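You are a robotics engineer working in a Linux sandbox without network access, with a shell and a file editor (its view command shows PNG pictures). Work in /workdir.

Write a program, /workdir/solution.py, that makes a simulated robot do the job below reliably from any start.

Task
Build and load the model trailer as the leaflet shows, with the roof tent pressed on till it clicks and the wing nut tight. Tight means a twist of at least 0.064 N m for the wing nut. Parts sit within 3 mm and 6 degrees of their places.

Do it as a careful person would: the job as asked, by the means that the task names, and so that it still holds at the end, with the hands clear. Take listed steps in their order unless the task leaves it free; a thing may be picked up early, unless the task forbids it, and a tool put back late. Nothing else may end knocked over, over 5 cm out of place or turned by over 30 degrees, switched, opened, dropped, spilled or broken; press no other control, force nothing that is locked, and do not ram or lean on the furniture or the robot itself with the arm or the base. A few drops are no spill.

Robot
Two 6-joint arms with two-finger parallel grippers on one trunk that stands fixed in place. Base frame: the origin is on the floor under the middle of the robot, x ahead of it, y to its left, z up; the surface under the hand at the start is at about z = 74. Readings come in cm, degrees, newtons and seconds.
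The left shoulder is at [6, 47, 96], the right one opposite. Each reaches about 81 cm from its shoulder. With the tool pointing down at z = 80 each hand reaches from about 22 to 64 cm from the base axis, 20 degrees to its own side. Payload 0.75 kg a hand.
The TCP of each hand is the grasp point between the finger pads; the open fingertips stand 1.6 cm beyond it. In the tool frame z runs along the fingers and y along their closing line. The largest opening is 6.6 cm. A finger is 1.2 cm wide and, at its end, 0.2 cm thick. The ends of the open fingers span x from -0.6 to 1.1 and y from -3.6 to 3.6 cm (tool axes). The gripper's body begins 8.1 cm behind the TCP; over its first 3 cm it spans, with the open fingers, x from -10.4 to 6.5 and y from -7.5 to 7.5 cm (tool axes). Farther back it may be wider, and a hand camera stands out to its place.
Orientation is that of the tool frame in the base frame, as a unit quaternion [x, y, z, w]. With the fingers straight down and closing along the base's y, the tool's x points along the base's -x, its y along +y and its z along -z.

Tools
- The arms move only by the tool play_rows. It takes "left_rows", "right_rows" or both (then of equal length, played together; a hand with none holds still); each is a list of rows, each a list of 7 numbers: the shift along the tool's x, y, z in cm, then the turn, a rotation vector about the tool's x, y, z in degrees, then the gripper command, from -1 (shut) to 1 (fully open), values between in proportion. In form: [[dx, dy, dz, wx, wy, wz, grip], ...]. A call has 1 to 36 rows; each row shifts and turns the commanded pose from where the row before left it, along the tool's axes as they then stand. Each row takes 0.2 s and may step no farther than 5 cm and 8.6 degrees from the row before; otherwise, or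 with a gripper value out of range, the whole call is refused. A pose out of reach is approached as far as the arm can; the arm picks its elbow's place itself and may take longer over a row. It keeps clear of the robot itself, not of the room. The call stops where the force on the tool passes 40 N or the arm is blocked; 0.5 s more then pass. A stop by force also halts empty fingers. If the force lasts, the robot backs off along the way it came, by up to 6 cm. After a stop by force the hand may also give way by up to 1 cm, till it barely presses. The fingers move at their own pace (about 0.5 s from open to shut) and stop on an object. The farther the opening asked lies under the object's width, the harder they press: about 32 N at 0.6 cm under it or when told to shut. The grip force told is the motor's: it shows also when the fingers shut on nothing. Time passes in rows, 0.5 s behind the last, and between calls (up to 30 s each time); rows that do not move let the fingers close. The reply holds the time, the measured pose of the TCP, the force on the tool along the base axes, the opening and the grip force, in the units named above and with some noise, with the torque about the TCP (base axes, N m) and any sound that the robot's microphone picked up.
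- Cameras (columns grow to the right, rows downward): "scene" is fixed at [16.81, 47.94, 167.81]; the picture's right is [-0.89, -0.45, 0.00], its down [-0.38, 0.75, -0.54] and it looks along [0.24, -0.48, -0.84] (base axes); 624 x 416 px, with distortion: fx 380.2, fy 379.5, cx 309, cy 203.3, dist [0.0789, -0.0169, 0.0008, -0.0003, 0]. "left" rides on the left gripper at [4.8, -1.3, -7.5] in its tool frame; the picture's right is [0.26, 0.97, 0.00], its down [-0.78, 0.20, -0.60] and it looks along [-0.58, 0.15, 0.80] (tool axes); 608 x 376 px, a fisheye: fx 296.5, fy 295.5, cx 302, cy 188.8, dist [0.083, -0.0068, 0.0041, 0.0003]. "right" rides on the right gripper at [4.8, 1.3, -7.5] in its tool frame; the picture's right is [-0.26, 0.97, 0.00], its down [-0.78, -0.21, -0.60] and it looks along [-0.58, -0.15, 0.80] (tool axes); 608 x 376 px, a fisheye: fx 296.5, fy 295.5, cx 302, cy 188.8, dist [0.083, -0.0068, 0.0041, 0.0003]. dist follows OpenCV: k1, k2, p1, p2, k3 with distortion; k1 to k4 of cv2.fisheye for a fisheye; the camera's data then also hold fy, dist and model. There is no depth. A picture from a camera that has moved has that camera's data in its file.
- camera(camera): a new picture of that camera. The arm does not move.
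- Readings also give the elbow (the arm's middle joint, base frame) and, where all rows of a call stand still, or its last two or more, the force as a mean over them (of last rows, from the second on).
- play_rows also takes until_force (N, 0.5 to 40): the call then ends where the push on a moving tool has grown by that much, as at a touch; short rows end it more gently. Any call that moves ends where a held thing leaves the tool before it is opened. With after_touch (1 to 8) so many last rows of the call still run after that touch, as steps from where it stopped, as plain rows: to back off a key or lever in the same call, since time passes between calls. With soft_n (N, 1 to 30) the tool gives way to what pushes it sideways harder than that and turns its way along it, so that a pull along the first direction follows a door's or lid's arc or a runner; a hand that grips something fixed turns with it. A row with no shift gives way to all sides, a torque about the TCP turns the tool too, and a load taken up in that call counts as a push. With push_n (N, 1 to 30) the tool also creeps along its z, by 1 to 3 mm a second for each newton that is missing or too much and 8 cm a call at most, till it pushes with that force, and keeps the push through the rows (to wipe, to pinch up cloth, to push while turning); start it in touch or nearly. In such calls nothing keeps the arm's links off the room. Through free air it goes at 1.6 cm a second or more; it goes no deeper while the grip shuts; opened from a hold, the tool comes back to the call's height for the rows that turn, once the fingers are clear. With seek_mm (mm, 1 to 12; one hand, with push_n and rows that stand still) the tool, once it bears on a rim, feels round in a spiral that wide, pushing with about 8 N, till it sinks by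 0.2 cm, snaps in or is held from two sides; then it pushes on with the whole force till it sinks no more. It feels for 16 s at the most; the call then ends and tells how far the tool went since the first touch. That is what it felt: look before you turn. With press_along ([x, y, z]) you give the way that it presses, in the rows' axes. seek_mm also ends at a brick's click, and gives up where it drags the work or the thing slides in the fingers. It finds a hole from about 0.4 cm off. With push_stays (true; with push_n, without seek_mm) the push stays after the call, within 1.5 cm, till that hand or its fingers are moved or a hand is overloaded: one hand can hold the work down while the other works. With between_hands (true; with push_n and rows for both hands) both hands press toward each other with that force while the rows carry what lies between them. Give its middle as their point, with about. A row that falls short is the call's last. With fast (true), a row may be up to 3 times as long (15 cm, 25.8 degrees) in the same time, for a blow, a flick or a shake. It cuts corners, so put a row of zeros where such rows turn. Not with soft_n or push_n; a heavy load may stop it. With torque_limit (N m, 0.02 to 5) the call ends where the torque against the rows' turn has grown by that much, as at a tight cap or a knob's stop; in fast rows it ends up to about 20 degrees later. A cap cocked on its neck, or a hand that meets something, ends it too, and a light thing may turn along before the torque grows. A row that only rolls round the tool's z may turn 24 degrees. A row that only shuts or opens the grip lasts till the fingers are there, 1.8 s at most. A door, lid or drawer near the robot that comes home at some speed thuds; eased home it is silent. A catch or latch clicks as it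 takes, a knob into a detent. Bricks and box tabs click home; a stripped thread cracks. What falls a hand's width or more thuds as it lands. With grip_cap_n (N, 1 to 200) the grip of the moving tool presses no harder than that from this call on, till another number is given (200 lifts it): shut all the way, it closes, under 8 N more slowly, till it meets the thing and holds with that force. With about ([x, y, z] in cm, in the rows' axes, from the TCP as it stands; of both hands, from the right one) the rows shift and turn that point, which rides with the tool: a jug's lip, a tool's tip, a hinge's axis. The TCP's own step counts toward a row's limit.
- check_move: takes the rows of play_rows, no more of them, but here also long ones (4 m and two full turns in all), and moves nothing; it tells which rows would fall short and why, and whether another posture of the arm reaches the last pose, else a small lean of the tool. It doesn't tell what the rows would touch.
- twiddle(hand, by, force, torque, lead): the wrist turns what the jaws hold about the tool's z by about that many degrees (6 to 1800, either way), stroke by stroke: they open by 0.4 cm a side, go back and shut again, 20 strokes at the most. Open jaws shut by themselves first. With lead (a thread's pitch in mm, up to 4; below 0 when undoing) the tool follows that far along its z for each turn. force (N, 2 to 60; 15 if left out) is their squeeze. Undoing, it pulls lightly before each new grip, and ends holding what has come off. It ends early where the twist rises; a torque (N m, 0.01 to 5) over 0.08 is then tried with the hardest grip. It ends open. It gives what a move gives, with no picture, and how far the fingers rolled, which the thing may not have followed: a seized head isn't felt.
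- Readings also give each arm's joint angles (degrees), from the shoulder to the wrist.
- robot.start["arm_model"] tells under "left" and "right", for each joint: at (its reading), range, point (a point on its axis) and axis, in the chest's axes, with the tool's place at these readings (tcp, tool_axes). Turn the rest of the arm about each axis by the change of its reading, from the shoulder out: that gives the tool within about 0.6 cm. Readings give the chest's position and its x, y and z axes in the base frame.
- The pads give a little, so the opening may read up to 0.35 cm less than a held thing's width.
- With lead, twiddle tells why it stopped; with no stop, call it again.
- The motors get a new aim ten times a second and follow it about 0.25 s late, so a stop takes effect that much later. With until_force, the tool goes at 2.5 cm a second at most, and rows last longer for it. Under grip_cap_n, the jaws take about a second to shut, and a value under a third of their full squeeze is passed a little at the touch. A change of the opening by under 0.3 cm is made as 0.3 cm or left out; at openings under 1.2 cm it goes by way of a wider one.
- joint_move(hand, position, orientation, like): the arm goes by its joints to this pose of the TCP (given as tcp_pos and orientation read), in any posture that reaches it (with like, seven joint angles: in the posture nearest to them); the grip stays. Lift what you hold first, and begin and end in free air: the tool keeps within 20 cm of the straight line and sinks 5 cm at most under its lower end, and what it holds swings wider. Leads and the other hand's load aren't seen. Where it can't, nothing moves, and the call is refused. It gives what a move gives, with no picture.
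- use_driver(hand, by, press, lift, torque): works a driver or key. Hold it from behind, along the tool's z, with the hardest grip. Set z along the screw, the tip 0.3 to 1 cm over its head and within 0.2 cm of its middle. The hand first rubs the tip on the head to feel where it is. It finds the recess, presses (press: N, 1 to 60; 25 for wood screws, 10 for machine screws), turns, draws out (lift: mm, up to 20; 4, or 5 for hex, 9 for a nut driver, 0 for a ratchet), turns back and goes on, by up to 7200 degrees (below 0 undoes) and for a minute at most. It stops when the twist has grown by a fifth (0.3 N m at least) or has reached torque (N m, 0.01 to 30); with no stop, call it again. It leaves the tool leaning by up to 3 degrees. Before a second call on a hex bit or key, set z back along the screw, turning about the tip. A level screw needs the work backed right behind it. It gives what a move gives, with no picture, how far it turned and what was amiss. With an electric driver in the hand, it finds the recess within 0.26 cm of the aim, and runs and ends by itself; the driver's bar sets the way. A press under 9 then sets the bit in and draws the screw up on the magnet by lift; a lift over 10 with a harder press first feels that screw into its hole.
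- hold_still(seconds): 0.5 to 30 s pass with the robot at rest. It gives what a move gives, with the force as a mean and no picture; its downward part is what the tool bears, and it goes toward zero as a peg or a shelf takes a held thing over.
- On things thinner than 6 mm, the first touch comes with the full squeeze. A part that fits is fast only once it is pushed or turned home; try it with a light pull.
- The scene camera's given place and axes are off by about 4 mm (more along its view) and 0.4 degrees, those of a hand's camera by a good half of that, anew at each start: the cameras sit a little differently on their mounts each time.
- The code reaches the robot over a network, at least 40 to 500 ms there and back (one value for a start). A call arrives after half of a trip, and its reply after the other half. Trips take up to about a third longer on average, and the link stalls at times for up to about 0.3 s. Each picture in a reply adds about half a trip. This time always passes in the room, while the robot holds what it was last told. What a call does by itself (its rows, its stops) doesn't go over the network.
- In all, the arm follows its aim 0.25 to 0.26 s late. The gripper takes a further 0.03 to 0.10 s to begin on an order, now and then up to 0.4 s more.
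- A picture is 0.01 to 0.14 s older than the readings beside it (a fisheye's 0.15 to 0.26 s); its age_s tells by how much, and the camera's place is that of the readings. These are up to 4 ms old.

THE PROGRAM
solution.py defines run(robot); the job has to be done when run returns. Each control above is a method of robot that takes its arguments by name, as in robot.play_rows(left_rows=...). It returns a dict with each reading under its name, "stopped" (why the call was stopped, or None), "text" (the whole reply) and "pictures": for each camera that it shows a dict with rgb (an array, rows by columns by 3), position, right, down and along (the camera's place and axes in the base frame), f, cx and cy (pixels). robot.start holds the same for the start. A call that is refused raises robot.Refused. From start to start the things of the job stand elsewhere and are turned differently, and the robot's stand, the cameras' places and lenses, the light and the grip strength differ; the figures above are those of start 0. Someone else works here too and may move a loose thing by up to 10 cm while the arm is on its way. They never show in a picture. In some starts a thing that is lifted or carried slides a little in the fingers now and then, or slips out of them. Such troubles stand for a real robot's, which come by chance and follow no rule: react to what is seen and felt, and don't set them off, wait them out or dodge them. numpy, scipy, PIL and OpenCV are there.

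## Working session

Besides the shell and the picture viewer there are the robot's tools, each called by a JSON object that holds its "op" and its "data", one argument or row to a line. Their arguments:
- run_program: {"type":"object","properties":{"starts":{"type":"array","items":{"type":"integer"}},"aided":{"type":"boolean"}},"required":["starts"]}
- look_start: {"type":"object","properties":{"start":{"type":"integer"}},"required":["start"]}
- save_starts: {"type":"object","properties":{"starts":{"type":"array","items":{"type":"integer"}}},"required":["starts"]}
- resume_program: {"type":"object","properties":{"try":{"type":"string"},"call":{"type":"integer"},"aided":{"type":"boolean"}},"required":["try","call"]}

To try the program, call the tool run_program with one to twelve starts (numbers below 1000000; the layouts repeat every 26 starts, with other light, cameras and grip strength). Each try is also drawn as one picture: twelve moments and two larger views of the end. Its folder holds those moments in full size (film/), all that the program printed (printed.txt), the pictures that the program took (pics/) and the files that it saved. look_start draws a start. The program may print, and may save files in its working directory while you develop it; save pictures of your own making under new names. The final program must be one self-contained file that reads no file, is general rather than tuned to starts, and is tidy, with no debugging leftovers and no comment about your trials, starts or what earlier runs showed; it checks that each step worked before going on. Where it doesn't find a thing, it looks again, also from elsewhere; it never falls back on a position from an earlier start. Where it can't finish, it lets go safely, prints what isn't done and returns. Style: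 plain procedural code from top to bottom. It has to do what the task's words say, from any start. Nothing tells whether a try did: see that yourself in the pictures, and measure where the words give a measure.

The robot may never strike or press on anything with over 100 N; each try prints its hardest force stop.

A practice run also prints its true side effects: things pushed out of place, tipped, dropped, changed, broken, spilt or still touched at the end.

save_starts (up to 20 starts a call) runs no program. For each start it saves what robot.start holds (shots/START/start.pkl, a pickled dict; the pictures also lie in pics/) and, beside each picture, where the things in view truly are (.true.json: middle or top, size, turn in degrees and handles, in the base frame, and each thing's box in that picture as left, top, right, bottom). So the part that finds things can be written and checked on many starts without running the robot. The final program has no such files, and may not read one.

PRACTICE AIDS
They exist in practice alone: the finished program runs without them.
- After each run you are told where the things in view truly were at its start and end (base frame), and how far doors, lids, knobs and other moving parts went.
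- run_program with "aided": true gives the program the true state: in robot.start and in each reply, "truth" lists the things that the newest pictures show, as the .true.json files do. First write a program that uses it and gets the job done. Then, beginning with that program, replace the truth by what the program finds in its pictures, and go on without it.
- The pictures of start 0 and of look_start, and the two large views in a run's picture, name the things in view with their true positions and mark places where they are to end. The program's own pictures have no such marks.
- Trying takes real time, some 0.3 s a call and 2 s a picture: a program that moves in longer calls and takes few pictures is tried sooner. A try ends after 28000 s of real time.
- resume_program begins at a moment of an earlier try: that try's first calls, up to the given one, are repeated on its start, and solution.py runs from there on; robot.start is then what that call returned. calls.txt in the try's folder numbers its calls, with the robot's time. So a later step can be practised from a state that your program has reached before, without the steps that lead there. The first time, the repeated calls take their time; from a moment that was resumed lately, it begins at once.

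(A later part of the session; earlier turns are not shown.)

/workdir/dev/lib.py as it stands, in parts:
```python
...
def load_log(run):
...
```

```bash
cd /workdir/runs; awk '/CHECKPOINT 7 /,/CHECKPOINT 8 /' 024_start122/trace.txt | grep -E "MOVE|lowered|in\?|POST|seated" | cut -c1-150 | head -70; for d in 024_start*; do awk '/CHECKPOINT 7 /,/CHECKPOINT 8 /' $d/trace.txt | grep -E "MOVE|MISSED" | cut -c1-150 | awk '/MOVE/{printf "\n%s ",$0} /MISSED/{printf "x"}'; done
```

```text
[478] MOVE bottle 1 left True 2.16 lean 39.64 40.00 [-0.57  0.    3.5 ] [51.31 -4.02 80.46] 998.50
[503]   lowered 0.58 [ 0.01 -0.04  0.72 -0.06  0.03  0.08] [-10.7, 8.6, 1.0]
[504]   lowered 0.22 [ 0.29  0.13  0.73 -0.17 -0.92  0.31] [7.4, -6.1, 6.9]
[505]   in? 0.30 0.73 [ 0.27  0.11  0.72 -0.16 -0.87  0.29]
[508]   POST 75 5.36 0.0 [ 0.16  0.61 -0.78] 13.73
[515]   lowered 0.58 [ 0.12 -0.04  0.67 -0.08 -0.12 -0.32] [-11.8, 9.9, 2.2]
[516]   lowered 0.22 [ 0.18  0.08  0.68  0.29 -0.21 -0.43] [-4.2, 4.4, 3.9]
[518]   in? 0.24 0.69 [ 0.22  0.09  0.68 -0.08 -1.15 -0.48]
[526]   lowered 0.58 [ 0.04  0.04  0.78  0.06 -0.08 -0.32] [-8.5, 7.2, 0.7]
[527]   lowered 0.22 [ 0.09  0.06  0.64 -0.15 -0.7  -0.18] [6.5, -4.3, 5.9]
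[528]   lowered -0.15 [ 0.06  0.09  0.61 -0.14 -0.88 -0.07] [5.6, -2.9, 9.2]
[530]   in? 0.11 0.60 [ 0.11  0.01  0.57 -0.39 -2.07 -0.02]
[547]   lowered 0.58 [ 0.04  0.03  0.73 -0.06  0.04  0.39] [-6.0, 5.0, 1.1]
[548]   lowered 0.22 [-0.    0.02  0.55 -0.09  0.09  0.19] [-4.7, 4.4, 4.3]
[549]   lowered -0.15 [ 0.    0.03  0.54 -0.16 -0.04  0.2 ] [-4.1, 3.8, 6.3]
[551]   in? 0.05 0.56 [ 0.03  0.03  0.55 -0.28 -0.17  0.24]
[555]   POST 69 6.71 0.0 [-0.16  0.61 -0.78] 13.73
[575]   lowered 0.58 [ 0.01 -0.05  0.77  0.15 -0.18 -0.19] [-11.0, 8.5, 1.5]
[576]   lowered 0.22 [ 0.23  0.22  0.74  0.45 -0.6  -0.  ] [1.0, -0.4, 1.8]
[578]   in? 0.38 0.71 [ 0.31  0.23  0.68  0.78 -1.55 -0.07]
[592]   lowered 0.58 [ 0.05  0.17  1.1   0.11 -0.35 -0.06] [-9.9, 8.0, 0.1]
[594]   in? 0.25 1.15 [0.19 0.15 1.14 0.5  0.16 0.03]
[602]   lowered 0.58 [ 0.03 -0.02  0.61  0.38 -0.2  -0.38] [5.8, -4.5, 0.6]
[603]   lowered 0.22 [ 0.09  0.13  1.03  0.59 -0.15 -0.38] [-7.7, 7.2, 1.5]
[605]   in? 0.13 1.01 [-0.05  0.11  0.99  0.76  0.35 -0.37]
[625]   lowered 0.58 [ 0.06 -0.07  0.73 -0.03 -0.09 -0.26] [-3.3, 2.3, 1.8]
[626]   lowered 0.22 [ 0.09 -0.05  0.7  -0.15 -0.3  -0.16] [-4.6, 5.1, 6.1]
[628]   in? 0.14 0.65 [ 0.08  0.11  0.64 -0.45 -0.33 -0.14]
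[636]   lowered 0.58 [ 0.07  0.08  0.75  0.12 -0.16  0.18] [-0.7, 1.8, 2.2]
[637]   lowered 0.22 [ 0.1   0.15  0.65 -0.18 -0.68  0.55] [5.3, -3.0, 7.0]
[638]   lowered -0.15 [ 0.05  0.17  0.61  0.27 -0.48  0.31] [-7.9, 7.5, 7.1]
[640]   in? 0.05 0.55 [ 0.02  0.04  0.54 -0.04 -0.82  0.42]
[651]   lowered 0.58 [-0.04 -0.07  0.44 -0.44  0.29 -0.1 ] [-7.8, 6.4, 2.2]
[652]   lowered 0.22 [-0.06  0.04  0.05 -0.3   0.11  0.4 ] [11.1, -8.9, -0.5]
[653]   lowered -0.15 [-0.06  0.04  0.05 -0.05  0.06  0.51] [11.3, -8.2, -0.6]
[655]   in? 0.09 0.05 [ 0.08  0.02  0.03 -0.6  -0.84  0.62]
[661]   seated? 0.81 0.16 [-0.07 -0.04  0.14  0.3  -1.5   0.58]

[398] MOVE bottle 1 left True 2.16 lean 9.12 10.00 [-0.32  0.55  3.47] [46.1   4.7  80.41] 768.20 
[442] MOVE bottle 1 left True 2.16 lean 4.91 5.00 [-0.13 -0.5   3.52] [46.03  5.31 80.39] 894.60 
[352] MOVE bottle 1 left True 2.16 lean 23.74 25.00 [-0.94  0.    3.26] [46.4   0.59 80.39] 769.50 x
[576] MOVE bottle 1 left True 2.16 lean 34.54 35.00 [0.   1.11 3.08] [55.53  4.97 80.32] 1037.90 
[469] MOVE bottle 1 left True 2.16 lean 35.09 35.00 [-0.12  0.44  2.54] [51.31  1.15 80.47] 847.20 xxxxxxxxxxxx
[704] MOVE bottle 1 left True 2.16 lean 24.36 25.00 [-0.47  0.81  2.26] [51.32  1.08 80.47] 1142.50 
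[349] MOVE bottle 1 left True 2.16 lean 4.27 5.00 [0.5  0.13 3.52] [46.34  5.53 80.43] 710.90 x
[478] MOVE bottle 1 left True 2.16 lean 39.64 40.00 [-0.57  0.    3.5 ] [51.31 -4.02 80.46] 998.50 xxxxxxxxx
[452] MOVE bottle 1 left True 2.16 lean 39.23 40.00 [-1.18  0.    2.98] [49.53 -2.41 80.37] 818.30 
[418] MOVE bottle 1 left True 2.16 lean 9.76 10.00 [-0.   -0.63  3.47] [46.57  5.69 80.44] 725.70 x
[468] MOVE bottle 1 left True 2.16 lean 4.77 5.00 [-0.26  0.45  3.52] [47.12  5.67 80.48] 783.50 
[409] MOVE bottle 1 left True 2.16 lean 39.73 40.00 [-1.02  0.59  2.98] [51.24 -4.52 80.42] 776.10 
```

```bash
cd /workdir/runs; awk '/CHECKPOINT 15 /,/CHECKPOINT 16 /' 024_start120/trace.txt | grep -E "MOVE|over|ready|lowered|in\?|POST|across|seated|load|NOTE|trailer" | cut -c1-250 | tail -75; awk '/CHECKPOINT 12 /,/CHECKPOINT 14 /' 024_start120/trace.txt | grep -E "MOVE|in\?|seated" | cut -c1-150
```

```text
[1435]    trailer 0.73 630.18 [ 0.12 -0.15  0.05  0.09 -0.55  0.3 ]
[1435]    across False 0.84 25.96 [ 0.05 -0.02  0.04  0.38 -0.09  0.  ]
[1435]   over 3.48 [-0.06 -0.07  3.52  0.27  0.06  0.05]
[1437]   ready 0 0.05 [ 0.   -0.06  3.31 -0.12 -0.02  0.02]
[1438]   lowered 2.84 [ 0.04  0.01  3.02  0.08 -0.18  0.13] [2.4, 1.7, 5.8]
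[1439]   lowered 2.35 [ 0.09  0.28  3.03  0.51 -0.67  0.12] [4.4, 3.8, 12.2]
[1443]    load wheel 1 0.79 74.24 [-0.06  0.01  0.02 -0.4  -0.02 -0.07]
[1443]    trailer 0.71 572.23 [-0.03 -0.04 -0.03 -0.14  0.2   0.15]
[1444]    trailer 0.72 618.97 [ 0.14 -0.14  0.07  0.05 -0.54  0.27]
[1444]    across False 0.80 24.85 [ 0.05 -0.02  0.02  0.26 -0.18  0.  ]
[1444]   over 3.48 [-0.12  0.1   3.42 -0.02 -0.05 -0.  ]
[1446]   ready 0 0.03 [-0.02 -0.03  3.5  -0.01 -0.1   0.01]
[1447]   lowered 2.84 [ 0.12 -0.02  3.05 -0.   -0.27  0.01] [1.6, 1.2, 2.8]
[1448]   lowered 2.35 [ 0.21  0.17  3.03  0.58 -1.01  0.18] [2.7, 3.8, 12.0]
[1452]    load wheel 1 0.80 75.09 [-0.06  0.    0.02 -0.21  0.04 -0.04]
[1452]    trailer 0.74 596.08 [-0.03  0.01  0.   -0.14  0.16  0.15]
[1453]    trailer 0.72 621.45 [ 0.15 -0.16  0.06 -0.02 -0.63  0.13]
[1453]    across False 0.76 24.19 [ 0.05 -0.01 -0.03  0.36 -0.48  0.  ]
[1453]   over 3.48 [-0.04 -0.07  3.18  0.05 -0.51  0.14]
[1455]   ready 0 0.02 [-0.04 -0.01  3.39  0.06 -0.02 -0.3 ]
[1456]   lowered 2.84 [-0.03  0.04  2.71  0.16 -0.17  0.23] [3.6, 2.6, 2.2]
[1457]   lowered 2.35 [-0.03  0.02  2.37  0.2  -0.03  0.02] [-4.7, -2.2, 0.2]
[1458]    load wheel 1 0.79 74.35 [-0.04  0.03 -0.05 -1.04 -0.9  -0.15]
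[1458]    trailer 0.68 551.47 [-0.02  0.01  0.02 -0.32  0.12 -0.01]
[1459]    trailer 0.72 608.91 [ 0.14 -0.2   0.03  0.03 -0.6   0.17]
[1459]    across False 0.72 22.05 [ 0.06 -0.01 -0.03  0.32 -0.36  0.  ]
[1459]   over 2.35 [-0.05 -0.06  2.36  0.15  0.94  0.07]
[1473]   ready 4 0.19 [ 0.15  0.05  2.93  0.38 -0.83  0.1 ]
[1474] NOTE play_rows ['stops so far: 1, the hardest at 40 N', 'stopped in row 6 (right hand): the force on the tool passed its limit at 40 N (the readings are from after the stop); the commanded pose is now the measured one']
[1474]   lowered 1.73 [ 0.16  0.23  2.97  0.59 -1.08  0.19] [4.1, 2.7, 4.7]
[1475]    load wheel 1 0.77 72.38 [-0.04  0.01 -0.03 -0.38  0.06 -0.07]
[1475]    trailer 0.66 539.06 [ 0.02  0.15 -0.01  0.07  0.01  0.01]
[1476]    trailer 0.69 600.80 [ 0.11 -0.29 -0.01 -0.01 -0.61  0.25]
[1476]    across False 0.72 23.20 [ 0.04 -0.01  0.01  0.23  0.06  0.  ]
[1476]   in? 0.17 3.06 [ 0.14  0.09  3.01  0.36 -0.79  0.22]
[1480]   POST 19 5.68 0.0 [ 0.39 -0.67 -0.63] 18.73
[1484]    load wheel 1 0.83 79.40 [-0.02 -0.   -0.01  0.4   0.6   0.05]
[1484]    trailer 0.62 471.49 [-0.08  0.05  0.01  0.02 -1.11 -0.05]
[1485]    trailer 0.65 1154.51 [ 0.07 -0.37  0.14 -1.2  -0.14 -0.36]
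[1485]    across False 0.85 42.30 [ 0.05  0.03 -0.05  1.9  -0.48  0.  ]
[1485]   over 3.48 [-0.01 -0.03  2.85  1.55  0.53  0.06]
[1493]   ready 2 0.04 [ 0.03 -0.05  3.4  -0.02 -0.27 -0.02]
[1494]   lowered 2.84 [ 0.06 -0.08  2.95 -0.04 -0.2   0.03] [0.4, 0.9, 3.0]
[1495]   lowered 2.35 [ 0.1  -0.02  2.5  -0.01 -0.19  0.05] [1.8, 0.8, 2.5]
[1496]    load wheel 1 0.75 71.51 [-0.02  0.02 -0.07 -1.39  0.79 -0.26]
[1496]    trailer 0.64 490.45 [ 0.04  0.    0.03 -0.12 -0.18 -0.12]
[1497]    trailer 0.66 1162.82 [ 0.07 -0.36  0.1  -1.07 -0.15 -0.29]
[1497]    across False 0.93 45.94 [ 0.04  0.03 -0.1   1.54 -0.28  0.  ]
[1497]   over 2.35 [ 0.11 -0.04  2.43 -0.02 -0.44  0.16]
[1502]   ready 1 0.07 [ 0.01  0.06  2.28  0.23 -0.09 -0.11]
[1503]   lowered 1.73 [ 0.03  0.03  1.96  0.17 -0.15 -0.01] [1.3, 1.1, 2.5]
[1504]   lowered 1.26 [ 0.07  0.13  1.79  0.26 -0.28  0.12] [0.2, 1.6, 6.8]
[1505]    load wheel 1 0.77 72.92 [-0.01  0.02 -0.1  -1.34  0.66 -0.26]
[1505]    trailer 0.65 534.52 [ 0.01  0.12 -0.   -0.06 -0.11  0.04]
[1506]    trailer 0.59 1018.85 [ 0.05 -0.26  0.11 -0.5   0.09 -0.09]
[1506]    across False 0.87 41.42 [ 0.02  0.02 -0.08  0.8   0.06  0.  ]
[1506]   in? 0.06 1.82 [ 0.06 -0.01  1.8  -0.49 -0.14  0.08]
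[1508]    load wheel 1 0.79 75.20 [ 0.    0.01 -0.07 -0.77  0.61 -0.15]
[1508]    trailer 0.67 543.20 [ 0.   -0.05  0.   -0.05 -0.13 -0.08]
[1509]    trailer 0.60 1055.19 [ 0.06 -0.31  0.16 -0.79 -0.11 -0.1 ]
[1509]    across False 0.95 45.97 [ 0.04  0.02 -0.05  1.27 -0.18  0.  ]
[1509]   over 2.35 [-0.01 -0.03  2.36 -0.24 -0.02  0.04]
[1514]   ready 1 0.05 [ 0.05  0.02  2.1   0.13 -0.02 -0.13]
[1515]   lowered 1.73 [ 0.06  0.    1.91  0.21 -0.12 -0.18] [1.4, 0.2, 3.7]
[1516]   lowered 1.26 [ 0.06  0.03  1.36  0.17 -0.04  0.16] [1.2, 0.6, 2.9]
[1517]   lowered 0.79 [-0.02  0.    0.71  0.24 -0.06  0.16] [3.0, 1.9, 2.8]
[1518]   lowered 0.32 [ 0.11  0.07  0.32  0.15 -0.06  0.04] [1.0, 1.3, 1.0]
[1519]   lowered -0.15 [ 0.12  0.1  -0.02  0.3  -0.21  0.07] [4.8, 2.5, 6.4]
[1520]    load wheel 1 0.71 63.38 [-0.01  0.01 -0.07 -0.82  0.33 -0.15]
[1520]    trailer 0.63 558.07 [ 0.1   0.1  -0.03 -0.02  0.72  0.2 ]
[1521]    trailer 0.59 985.64 [-0.1  -0.3   0.3  -0.93  0.27 -0.09]
[1521]    across False 0.92 38.07 [ 0.03  0.05 -0.18  0.79 -0.08  0.  ]
[1521]   in? 0.06 -0.08 [ 0.05  0.03 -0.12  0.12 -0.74 -0.04]
[1527]    trailer 0.72 962.75 [ 0.01 -0.52 -0.08  0.05 -0.05  0.04]
[1527]   seated? 0.83 0.08 [-0.01  0.07  0.05 -0.42  0.16  0.  ]
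[990] MOVE hoop 2 right True 0.86 lean 19.98 20.00 [-2.5   0.    7.67] [51.33 -4.37 81.07] 1562.30
[1054]   in? 0.30 1.29 [ 0.19  0.2   1.24 -0.49 -0.52 -0.37]
[1077]   in? 0.09 0.13 [-0.02  0.08  0.07 -0.08  0.59 -0.02]
[1083]   seated? 0.77 0.75 [ 0.07  0.64 -0.14  3.92 -0.44 -0.36]
[1083] MOVE hoop 2 right True 0.86 lean 20.68 20.00 [-2.5   0.    7.67] [51.52 -4.39 81.07] 1695.40
[1170]   in? 0.22 0.19 [ 0.05  0.16  0.14  0.66 -0.51 -0.44]
[1176]   seated? 0.77 0.22 [ 0.09  0.17  0.06  1.3  -0.53  0.02]
[1176] MOVE hoop 1 right True 0.86 lean 0.28 0.00 [-0.4   0.    7.86] [ 51.76 -23.17  81.07] 1812.10
[1248]   in? 0.09 0.06 [-0.04 -0.08  0.03  0.47  0.32  0.11]
[1254]   seated? 0.85 0.52 [-0.22  0.39  0.1   1.6   1.78  0.34]
[1254] MOVE hoop 1 right True 0.86 lean 2.16 0.00 [-0.4   0.    7.86] [ 51.48 -23.02  81.07] 1920.90
[1301]   in? 0.17 1.23 [-0.09 -0.14  1.17  0.36  0.6   0.05]
[1315]   in? 0.18 1.10 [-0.15 -0.04  0.96 -0.32 -1.39 -0.69]
[1326]   in? 0.22 0.18 [-0.2   0.02  0.09  0.65  0.87  0.05]
[1333]   seated? 0.83 0.36 [-0.1   0.31  0.1   0.98  1.09  0.12]
[1335]   seated? 0.68 0.09 [-0.01 -0.06 -0.13 -0.54 -0.36  0.17]
```

```bash
cd /workdir/runs; for d in 02[34]_start*; do echo "== $d"; awk '/CHECKPOINT 15 /,/CHECKPOINT 16 /' $d/trace.txt | grep -E "MOVE.*True|over|lowered|in\?|seated|POST" | awk '/MOVE/{printf "MOVE lean %s\n",$9} /POST/{printf "POST "} /over/{ $1="";printf "%s |",$0} /lowered/{gsub(/\[/,"");gsub(/\]/,""); printf " (%s %s %s)",$4,$5,$6} /in\?/{printf " IN %s %s\n",$3,$4} /seated/{print}' | sed 's/| over/|\n over/g; s/) over/)\n over/g; s/)POST/)\nPOST/g' | cut -c1-220; done | head -150
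```

```text
== 023_start104
MOVE lean lean
 over 3.48 [-0.01 0.09 3.43 0.55 0.17 -0.24] | (-0.07 0.03 2.84) (-0.08 0.04 2.37) (-0.05 0.09 1.81) (-0.07 0.09 1.24) (-0.07 0.06 0.75) (-0.08 0.01 0.13) (-0.05 0.14 0.06) IN 0.11 0.02
[804]   seated? 0.03 0.07 [-0.01  0.03  0.04 -0.67  0.1   0.  ]
== 023_start105
MOVE lean lean
 over 3.48 [-0.23 -0.16 3.43 0.17 -0.22 -0.21] | (0.16 0.06 3.09) (0.23 0.05 3.) IN 0.23 3.03
POST  over 3.48 [ 0.08 0.11 3.46 2.2 -0.61 -0.12] | (0.06 -0. 2.95) (0.08 0.03 2.61) (-0.04 0.05 2.07) (0.08 0.04 1.57) (0.01 0.04 0.96) (0.06 0.01 0.51) (0.05 0. 0.1) IN 0.12 0.14
[802]   seated? 0.07 0.06 [-0.04  0.05  0.03  0.    0.64  0.  ]
== 023_start106
MOVE lean lean
 over 3.48 [ 0.31 0.07 3.36 0.85 -5.39 0.08] | (0.14 0.02 2.85) (0.16 -0.02 2.74) (0.13 0.08 2.06) (0.14 0.02 1.69) (0.22 0.03 0.98) (0.16 0.04 0.48) (0.13 0.02 -0.07) IN 0.19 -0.00
[731]   seated? 0.04 -0.04 [ 0.04 -0.01 -0.05 -0.07 -0.15  0.  ]
== 023_start107
MOVE lean lean
 over 3.48 [ 0.01 -0.06 3.32 -1.71 2.19 0.28] | (0.07 -0.08 2.82) (0.18 -0.05 2.48) (0.17 -0.03 1.59) (0.2 -0.01 1.42) (0.21 0.02 0.94) (0.19 -0. 0.55) (0.06 -0.06 -0.2) IN 0.06 -0.18
[865]   seated? 0.07 -0.05 [-0.    0.06 -0.1   1.   -0.24 -0.  ]
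== 023_start108
MOVE lean lean
 over 3.48 [-0.02 -0. 3.51 0.24 -0.53 -0.19] | (-0.04 0.08 2.89) (0.06 -0.07 2.86) IN 0.14 2.92
POST  over 3.48 [ 0.15 -0.09 3.56 0.34 0.7 0. ] | (0.04 0.04 3.08) (0.06 -0.02 2.6) (0.04 0.04 2.13) (0.07 -0.05 1.59) (0.07 -0.08 0.95) (0.06 -0.11 0.51) (0.11 -0.13 0.11) IN 0.04 0.16
[977]   seated? 0.06 0.07 [0.03 0.04 0.01 0.53 1.13 0.  ]
== 023_start109
== 023_start110
== 023_start111
MOVE lean lean
 over 3.48 [-0.02 0.05 3.43 0.41 0.16 -0.07] | (-0.03 0.02 3.01) (-0.04 0.01 2.27) (-0.03 -0. 1.77) (-0.07 -0. 1.26) (-0.02 0. 0.74) (-0.1 0.09 0.27) (-0.12 0.05 0.05) IN 0.10 0.11
[836]   seated? 0.05 0.13 [-0.05 -0.01  0.06 -1.51 -0.09 -0.  ]
== 023_start112
MOVE lean lean
 over 3.48 [ 0.06 0.06 3.51 1.15 0.16 -0.01] | (0. -0.04 2.98) (0.14 0.03 2.99) IN 0.06 3.07
POST  over 3.48 [ 0.13 0.1 3.34 -0.34 -0.57 0.15] | (0.13 0.02 2.95) (0.18 -0.01 2.92) IN 0.15 3.00
 over 3.48 [-0.09 -0.11 3.6 -0.75 -0.09 -0.08] | (-0.04 -0.08 2.94) (0.04 0.12 2.46) (0.01 0.05 1.91) (0.14 0.03 1.83) IN 0.04 1.92
[817]   seated? 0.09 0.06 [-0.01  0.08  0.04 -0.14  0.48 -0.  ]
== 023_start113
MOVE lean lean
 over 3.48 [ 0.04 0.19 3.26 3.24 -0.87 0.1 ] | (-0.01 -0.02 2.85) (0.11 0.02 2.78) (0.19 0.04 2.78) IN 0.12 2.88
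POST  over 3.48 [-0.08 -0.14 3.37 -5.89 2. 0.02] | (-0.14 0.11 3.01) (0.04 0.23 3.02) IN 0.14 3.03
 over 3.48 [ 0.13 0.27 3.47 2.82 0.33 -0.04] | (0.06 -0.02 2.78) (0.03 -0. 2.36) (0.06 -0.02 2.07) (0. 0.03 1.18) (0.08 0.02 1.07) (0.01 0.03 0.37) (0.06 0.02 0.01) IN 0.14 0.17
[829]   seated? 0.02 0.06 [-0.02 -0.01  0.02 -0.46  0.64  0.  ]
== 023_start114
MOVE lean lean
 over 3.48 [ 0.07 0.03 3.27 0.06 0.05 -0.04] | (0.13 0.12 3.06) (0.18 0.32 2.98) IN 0.19 3.08
POST  over 3.48 [ 0.01 0.22 3.31 -0.47 -1.49 -0.28] | (0.08 0.05 2.98) (-0.02 0.01 2.45) (-0.01 0. 2.13) (-0.03 0.05 1.65) (-0.01 0.03 1.03) (-0. 0.04 0.74) (-0.06 0.02 0.18) IN 0.05 0.25
[749]   seated? 0.08 0.07 [-0.02  0.08  0.06  0.29  0.21 -0.  ]
== 023_start115
MOVE lean lean
 over 3.48 [-0.02 0.06 3.32 -0.22 0.39 -0.01] | (0.06 -0.1 3.04) (0.11 -0.13 3.03) IN 0.15 3.07
POST  over 3.48 [-0. -0.06 3.5 -0.01 0.55 -0.05] | (0.07 -0.03 2.96) (0.07 -0. 2.48) (0.1 -0.03 1.99) (0.19 -0.01 1.91) IN 0.10 1.91
MOVE lean lean
== 024_start116
== 024_start117
MOVE lean 10.00
 over 3.48 [ 0.04 0.04 3.42 0.95 -0.2 -0.12] | (0.06 0.13 2.9) (0.02 0.11 2.42)
 over 2.35 [ 0.07 0.1 2.51 0.23 -0.17 0.07] | (0.13 -0.04 1.94) (0.42 0.06 1.95) IN 0.37 1.99
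POST  over 2.35 [-0.02 -0.05 2.38 -1.72 0.45 0.48] | (-0. -0.05 1.77) (-0.03 -0.04 1.43) (0.02 -0.04 0.95) (-0.03 -0.06 0.48) (0.09 -0.01 0.05) IN 0.11 0.05
[953]   seated? 0.88 0.16 [ 0.07 -0.03  0.13 -0.77  0.15 -0.16]
== 024_start118
MOVE lean 15.00
 over 3.48 [-0.01 0.17 3.38 1.48 -0.87 -0.03] | (-0.1 -0. 2.85) (-0.06 0.05 2.84)
POST  over 3.48 [ 0.08 -0.08 3.68 -1.37 0.55 -0.03] | (0.09 0.01 3.05) (0.14 0.05 3.03)
 over 3.48 [ 0.01 -0.14 3.47 -2.99 -0.15 0.03] | (-0.06 -0.06 2.99) (-0.06 0.02 2.51)
 over 2.35 [-0.07 0.07 2.44 1.55 0.31 0.26] | (0.02 -0.01 1.86) (0.07 0.08 1.86) IN 0.12 1.98
 over 2.35 [-0.04 0.09 2.23 1.15 1.17 -0.12] | (0.05 0.06 2.06) (-0.06 0.02 1.4) (0.06 0.07 1.04) (0.04 0.09 0.82) IN 0.19 1.00
[990]   seated? 0.83 0.07 [-0.06  0.04 -0.02  0.27  0.35 -0.  ]
== 024_start119
MOVE lean 15.00
 over 3.48 [ 0.03 -0.02 3.61 -3.3 0.28 -0.12] | (0.14 0.03 3.) (0.39 -0.04 3.02)
POST  over 3.48 [-0.16 0.14 3.5 2.61 -2.09 0.11] | (0.19 -0.02 3.03) (0.33 -0.07 3.03)
 over 3.48 [-0.01 0.07 3.5 -0.19 0.42 -0.18] | (0.02 -0.07 3.02) (0.28 -0.12 3.03)
 over 3.48 [ 0.15 -0.04 3.52 -1.02 -0.7 0.16] | (0.05 -0.03 2.99) (0.12 -0.01 2.47)
 over 2.35 [-0.15 0.04 2.38 1.37 0.87 -0.2 ] | (0.04 -0.07 1.87) (0.24 -0.12 1.9) IN 0.10 1.99
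POST  over 2.35 [ 0.29 -0.37 2.32 1.25 1.91 -0.36] | (-0.03 -0.13 1.89) (0.07 -0.13 1.59) (0.08 -0.17 1.11) (0.12 -0.23 0.76) (0.25 -0.25 0.64) IN 0.41 0.19
MOVE lean 25.77
MOVE lean 51.04
== 024_start120
MOVE lean 10.00
 over 3.48 [-0.12 0.04 3.45 -0.27 0.73 0.24] | (-0.01 0.07 3.09) (0.01 0.24 2.95)
POST  over 3.48 [-0.06 -0.07 3.52 0.27 0.06 0.05] | (0.04 0.01 3.02) (0.09 0.28 3.03)
 over 3.48 [-0.12 0.1 3.42 -0.02 -0.05 -0. ] | (0.12 -0.02 3.05) (0.21 0.17 3.03)
 over 3.48 [-0.04 -0.07 3.18 0.05 -0.51 0.14] | (-0.03 0.04 2.71) (-0.03 0.02 2.37)
 over 2.35 [-0.05 -0.06 2.36 0.15 0.94 0.07] | (0.16 0.23 2.97) IN 0.17 3.06
POST  over 3.48 [-0.01 -0.03 2.85 1.55 0.53 0.06] | (0.06 -0.08 2.95) (0.1 -0.02 2.5)
 over 2.35 [ 0.11 -0.04 2.43 -0.02 -0.44 0.16] | (0.03 0.03 1.96) (0.07 0.13 1.79) IN 0.06 1.82
 over 2.35 [-0.01 -0.03 2.36 -0.24 -0.02 0.04] | (0.06 0. 1.91) (0.06 0.03 1.36) (-0.02 0. 0.71) (0.11 0.07 0.32) (0.12 0.1 -0.02) IN 0.06 -0.08
[1527]   seated? 0.83 0.08 [-0.01  0.07  0.05 -0.42  0.16  0.  ]
== 024_start121
MOVE lean 5.00
 over 3.48 [-0.1 0.04 3.36 0.65 0.95 0.14] | (-0.01 0.02 2.91) (0.02 0.04 2.5)
 over 2.35 [ 0.13 0.1 2.41 0.62 -0.57 0.03] | (0.06 -0.01 2.03) (0.18 -0.01 1.82) IN 0.18 1.88
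POST  over 2.35 [-0.02 -0.02 2.41 -1.21 -0.27 0.01] | (0.05 -0.03 1.93) (-0.01 -0. 1.24) (0.03 -0.03 0.83) (-0.02 0.02 0.46) (0.06 -0.01 0.) IN 0.09 0.01
[784]   seated? 0.80 0.15 [-0.02  0.01  0.08 -0.09  1.45 -0.  ]
== 024_start122
MOVE lean 10.00
 over 3.48 [-0.02 0.02 3.51 -0.56 -0.53 -0.06] | (0.09 0.12 3.01) (0.01 -0.02 2.57)
 over 2.35 [-0.06 -0. 2.5 0.73 1.41 0.02] | (0.02 0.06 1.85) (0.02 0.04 1.84) IN 0.09 1.86
POST  over 2.35 [ 0.03 0.02 2.3 -0.76 -1.74 -0.05] | (0.01 0.02 1.77) (0.12 0.11 1.59) (0.05 0.1 0.78) (0.03 0.08 0.59) (0.04 0.1 0.04) IN 0.07 0.18
[1080]   seated? 0.80 0.07 [-0.01  0.02  0.03 -0.62  0.39  0.  ]
== 024_start123
MOVE lean 34.14
 over 3.48 [ 0.14 0.01 3.47 0.06 -0.35 -0.15] | (0.15 -0.05 3.18) (0.15 -0.06 3.02)
POST  over 3.48 [ 0.05 -0.06 3.53 -0.05 -0.1 0.11] | (0.05 -0.01 2.89) (0.05 0.04 2.65)
 over 2.35 [ 0.04 0.02 2.64 0.06 0. -0.27] | (0.05 0.04 1.86) (0.16 0.05 1.84) IN 0.05 1.90
 over 2.35 [ 0.05 0.03 2.07 0.06 -0.07 0.54] | (0.04 -0.09 1.89) (0.11 -0.03 1.84) IN 0.06 1.91
 over 2.35 [ 0.03 -0.03 2.58 0.09 -0.72 0.15] | (-0. 0.02 2.04) (0.05 0.02 1.84) IN 0.05 1.89
POST  over 2.35 [ 0.03 -0.03 2.47 0.06 0.05 -0.07] | (0.07 0.04 1.89) (0.06 -0.03 1.85) IN 0.07 1.95
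 over 2.35 [ 0.04 -0.02 2.1 0.06 0.3 -0.25] | (0.01 0.07 2.13) (0.04 0.06 1.94) IN 0.10 1.89
 over 2.35 [ 0.03 -0.06 2.54 0.17 0.19 0.09] | (-0.02 0. 1.63) (0.13 -0.03 1.25) (-0.1 -0.07 0.74) (0.07 -0.07 0.44) (-0.04 -0.08 -0.) IN 0.10 0.02
[1000]   seated? 0.86 0.06 [ 0.01  0.04  0.03 -0.27 -0.24  0.5 ]
== 024_start124
== 024_start125
MOVE lean 10.00
 over 3.48 [ 0.2 0.32 3.1 4.93 -4.43 0.05] | (-0.04 -0.03 3.01) (0.01 -0.05 2.77)
 over 2.35 [ 0.07 -0.02 2.78 0.07 -0.74 0.08] | (0.01 0.03 1.87) (0.04 0.04 1.65) (0.02 0.05 0.97) (0.09 0.03 0.54) (0.15 0.01 0.47) IN 0.20 0.53
[849]   seated? 0.78 0.11 [0.08 0.08 0.01 0.06 0.23 0.  ]
== 024_start126
MOVE lean 5.00
 over 3.48 [-0.14 0.09 3.41 0.02 0.79 -0.21] | (-0.01 0.09 2.97) (-0.01 0.17 2.91)
POST  over 3.48 [ 0.08 0.01 3.62 -1.45 0.17 0.21] | (-0.01 -0.01 3.11) (0.03 0. 2.5)
 over 2.35 [ 0.02 0. 2.48 0.03 -0.48 -0.2 ] | (0.08 0.06 2.) (0.06 0.1 1.41) (0.01 0.05 1.02) (-0.02 0.01 0.56) (0.07 0.04 0.03) IN 0.07 0.08
[907]   seated? 0.92 0.09 [-0.01  0.09  0.03  0.34 -0.28 -0.  ]
== 024_start127
MOVE lean 10.00
 over 3.48 [-0.03 -0.01 3.4 -0.16 0.47 -0.16] | (-0.17 0.02 2.67) (-0.01 0.17 2.62)
 over 2.35 [-0.03 -0.06 2.59 0.21 0.4 0.28] | (-0.02 -0.04 1.89) (0.02 0.14 1.88) IN 0.10 1.93
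POST  over 2.35 [ 0.04 -0.09 2.33 1.13 -1.08 -0.19] | (-0.01 0.07 1.96) (0.06 0.09 1.85) IN 0.06 1.90
 over 2.35 [ 0.03 -0.06 2.47 0.12 -0.32 -0.26] | (0. -0.01 2.13) (0.09 0. 1.87) IN 0.06 1.91
 over 2.35 [ 0.16 0.09 2.49 1.15 -0.15 0.07] | (0.21 0.3 2.74) IN 0.49 3.04
POST  over 3.48 [ 0.12 0.46 3.31 0.06 -0.02 0.09] | (-0.02 -0.01 2.97) (0.02 0.04 2.57)
 over 2.35 [ 0.02 0. 2.55 -0.03 -0.08 0.16] | (-0.08 -0.02 1.8) (-0.12 -0.02 1.32) (-0.03 0.01 0.67) (-0.05 0. 0.26) (-0.05 0.03 -0.02) IN 0.06 -0.00
[931]   seated? 0.73 0.07 [-0.01  0.01  0.04 -0.65 -0.01  0.13]
```

```bash
cd /workdir/runs; for d in 024_start*; do echo "== $d"; grep -E "stand|DRAW|CHECKPOINT (1|10|14) " $d/trace.txt | cut -c1-120 | grep -v "stand 0" | grep -v CHECK; done | head -80; cd ../dev; cat > fz.py <<'EOF'
from lib import *
import glob
out=[]
for d in sorted(glob.glob('/workdir/runs/024_start*')):
    d,L=load_log(d.split('/')[-1])
    for name,k,r in L[1:]:
        if name=='play_rows':
            h='left' if 'left_rows' in k else 'right'
            if r[h+'_tcp_pos'][2]>96: out.append(r[h+'_wrist_force'][2])
print(len(out),np.percentile(out,[0,1,10,50,90,99,100]))
EOF
python3 fz.py
```

```text
== 024_start116
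[36] stand (-4.3, -2, 0) 2.62 3.15
[36] DRAW 4.74 0.00 [4.27 2.07 0.   0.   0.   0.  ] [-8.6   3.3  -1.09] 0.00
[53] DRAW 0.21 0.55 [ 0.08 -0.19  0.09 -0.09 -0.46  0.55] [-7.8   3.3  -1.09] 0.00
== 024_start117
[36] stand (-4.3, -2, 0) 2.64 3.25
[36] DRAW 4.74 0.00 [4.29 2.03 0.   0.   0.   0.  ] [-8.6   3.3  -1.09] 0.00
[55] DRAW 0.42 0.36 [ 0.29 -0.3   0.05 -0.03 -0.52  0.36] [-7.8   3.3  -1.09] 0.00
== 024_start118
[36] stand (-4.3, -2, 0) 2.44 2.74
[36] DRAW 4.74 0.00 [4.3  2.01 0.   0.   0.   0.  ] [-7.8   3.3  -1.09] 0.00
[53] DRAW 0.08 0.70 [-0.08  0.01 -0.06  0.12  0.29  0.7 ] [-7.8   3.3  -1.09] 0.00
== 024_start119
[36] stand (-5.2, -1, -10) 14.36 30.07
[36] DRAW 5.30 10.00 [ 4.92  1.96  0.    0.    0.   10.  ] [-8.9   3.3  -1.28] 20.00
[53] DRAW 0.41 0.64 [ 0.4  -0.08  0.07  0.11 -0.1   0.64] [-8.83  3.3  -1.23] 15.00
[209] stand (-5.2, -2, 0) 10.93 16.07
[209] DRAW 0.92 11.68 [ -0.32   0.87   0.     0.     0.   -11.68] [-8.83  3.3  -1.23] 15.00
[226] DRAW 0.27 1.21 [-0.27  0.01  0.06  0.15  0.39 -1.21] [-8.68  3.3  -1.13] 5.00
[751] stand (-6.4, -2, 10) 7.99 13.24
[751] DRAW 0.55 10.77 [  0.52  -0.18   0.     0.     0.   -10.77] [-5.6  -0.5   2.82] 5.00
[767] DRAW 0.43 4.49 [-0.14 -0.41  0.03  0.38  0.09 -4.49] [-5.6  -0.4   2.86] 0.00
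[785] DRAW 0.41 4.19 [-0.11 -0.4   0.03  0.74  0.07 -4.19] [-5.6  -0.4   2.86] 0.00
[1033] stand (-6.4, -2.8, -10) 2.87 13.10
[1033] DRAW 0.48 15.49 [-0.26  0.41  0.    0.    0.   15.49] [-5.6  -0.5   2.82] 5.00
[1051] DRAW 0.93 10.13 [ 0.09  0.92  0.12  0.8  -0.06 10.13] [-5.6  -0.5   2.82] 5.00
[1069] DRAW 0.80 9.85 [0.13 0.79 0.05 0.8  0.01 9.85] [-5.6  -0.5   2.82] 5.00
[1085] DRAW 0.81 9.27 [ 0.06  0.8   0.07  1.03 -0.2   9.27] [-5.6  -0.5   2.82] 5.00
== 024_start120
[36] stand (-4.3, -2, 0) 3.51 17.98
[36] DRAW 4.74 0.00 [4.31 1.97 0.   0.   0.   0.  ] [-8.6   3.3  -1.09] 0.00
[53] DRAW 0.13 1.02 [ 0.13  0.04  0.07 -0.06 -0.25  1.02] [-7.8   3.3  -1.09] 0.00
== 024_start121
[36] stand (-4.3, -2, 0) 2.76 3.76
[36] DRAW 4.74 0.00 [4.3 2.  0.  0.  0.  0. ] [-8.6   3.3  -1.09] 0.00
[55] DRAW 0.15 0.35 [ 0.03 -0.15 -0.01 -0.1  -0.33  0.35] [-7.8   3.3  -1.09] 0.00
== 024_start122
[36] stand (-4.3, -2, 0) 2.63 5.03
[36] DRAW 4.74 0.00 [ 4.3   2.01  0.    0.    0.   -0.  ] [-7.8   3.3  -1.09] 0.00
[53] DRAW 0.30 1.67 [ 0.17  0.25 -0.02  0.    0.24  1.67] [-7.8   3.3  -1.09] 0.00
== 024_start123
== 024_start124
[36] stand (-5.8, -2, 0) 3.81 18.15
[36] DRAW 6.14 0.00 [ 5.77  2.08  0.    0.    0.   -0.  ] [-8.76  3.3  -1.17] 10.00
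[53] DRAW 0.31 0.10 [ 0.2  -0.23 -0.    0.19  0.17  0.1 ] [-7.8   3.3  -1.09] 0.00
== 024_start125
[36] stand (-4.3, -2, 0) 2.81 3.81
[36] DRAW 4.74 0.00 [4.28 2.03 0.   0.   0.   0.  ] [-8.6   3.3  -1.09] 0.00
[53] DRAW 0.06 0.67 [ 0.05  0.04 -0.01  0.11 -0.13  0.67] [-7.8   3.3  -1.09] 0.00
== 024_start126
[36] stand (-4.3, -2, 0) 2.87 4.65
[36] DRAW 4.74 0.00 [ 4.31  1.97  0.    0.    0.   -0.  ] [-8.6   3.3  -1.09] 0.00
[53] DRAW 0.36 0.47 [ 0.35 -0.08  0.09 -0.02 -0.42  0.47] [-7.8   3.3  -1.09] 0.00
== 024_start127
[36] stand (-4.3, -2, 0) 2.57 4.61
[36] DRAW 4.74 0.00 [4.29 2.02 0.   0.   0.   0.  ] [-7.8   3.3  -1.09] 0.00
[55] DRAW 0.07 0.80 [0.02 0.06 0.03 0.34 0.32 0.8 ] [-7.8   3.3  -1.09] 0.00
526 [-6.5 -4.6 -3.3  0.6  1.9  3.   3.5]
```

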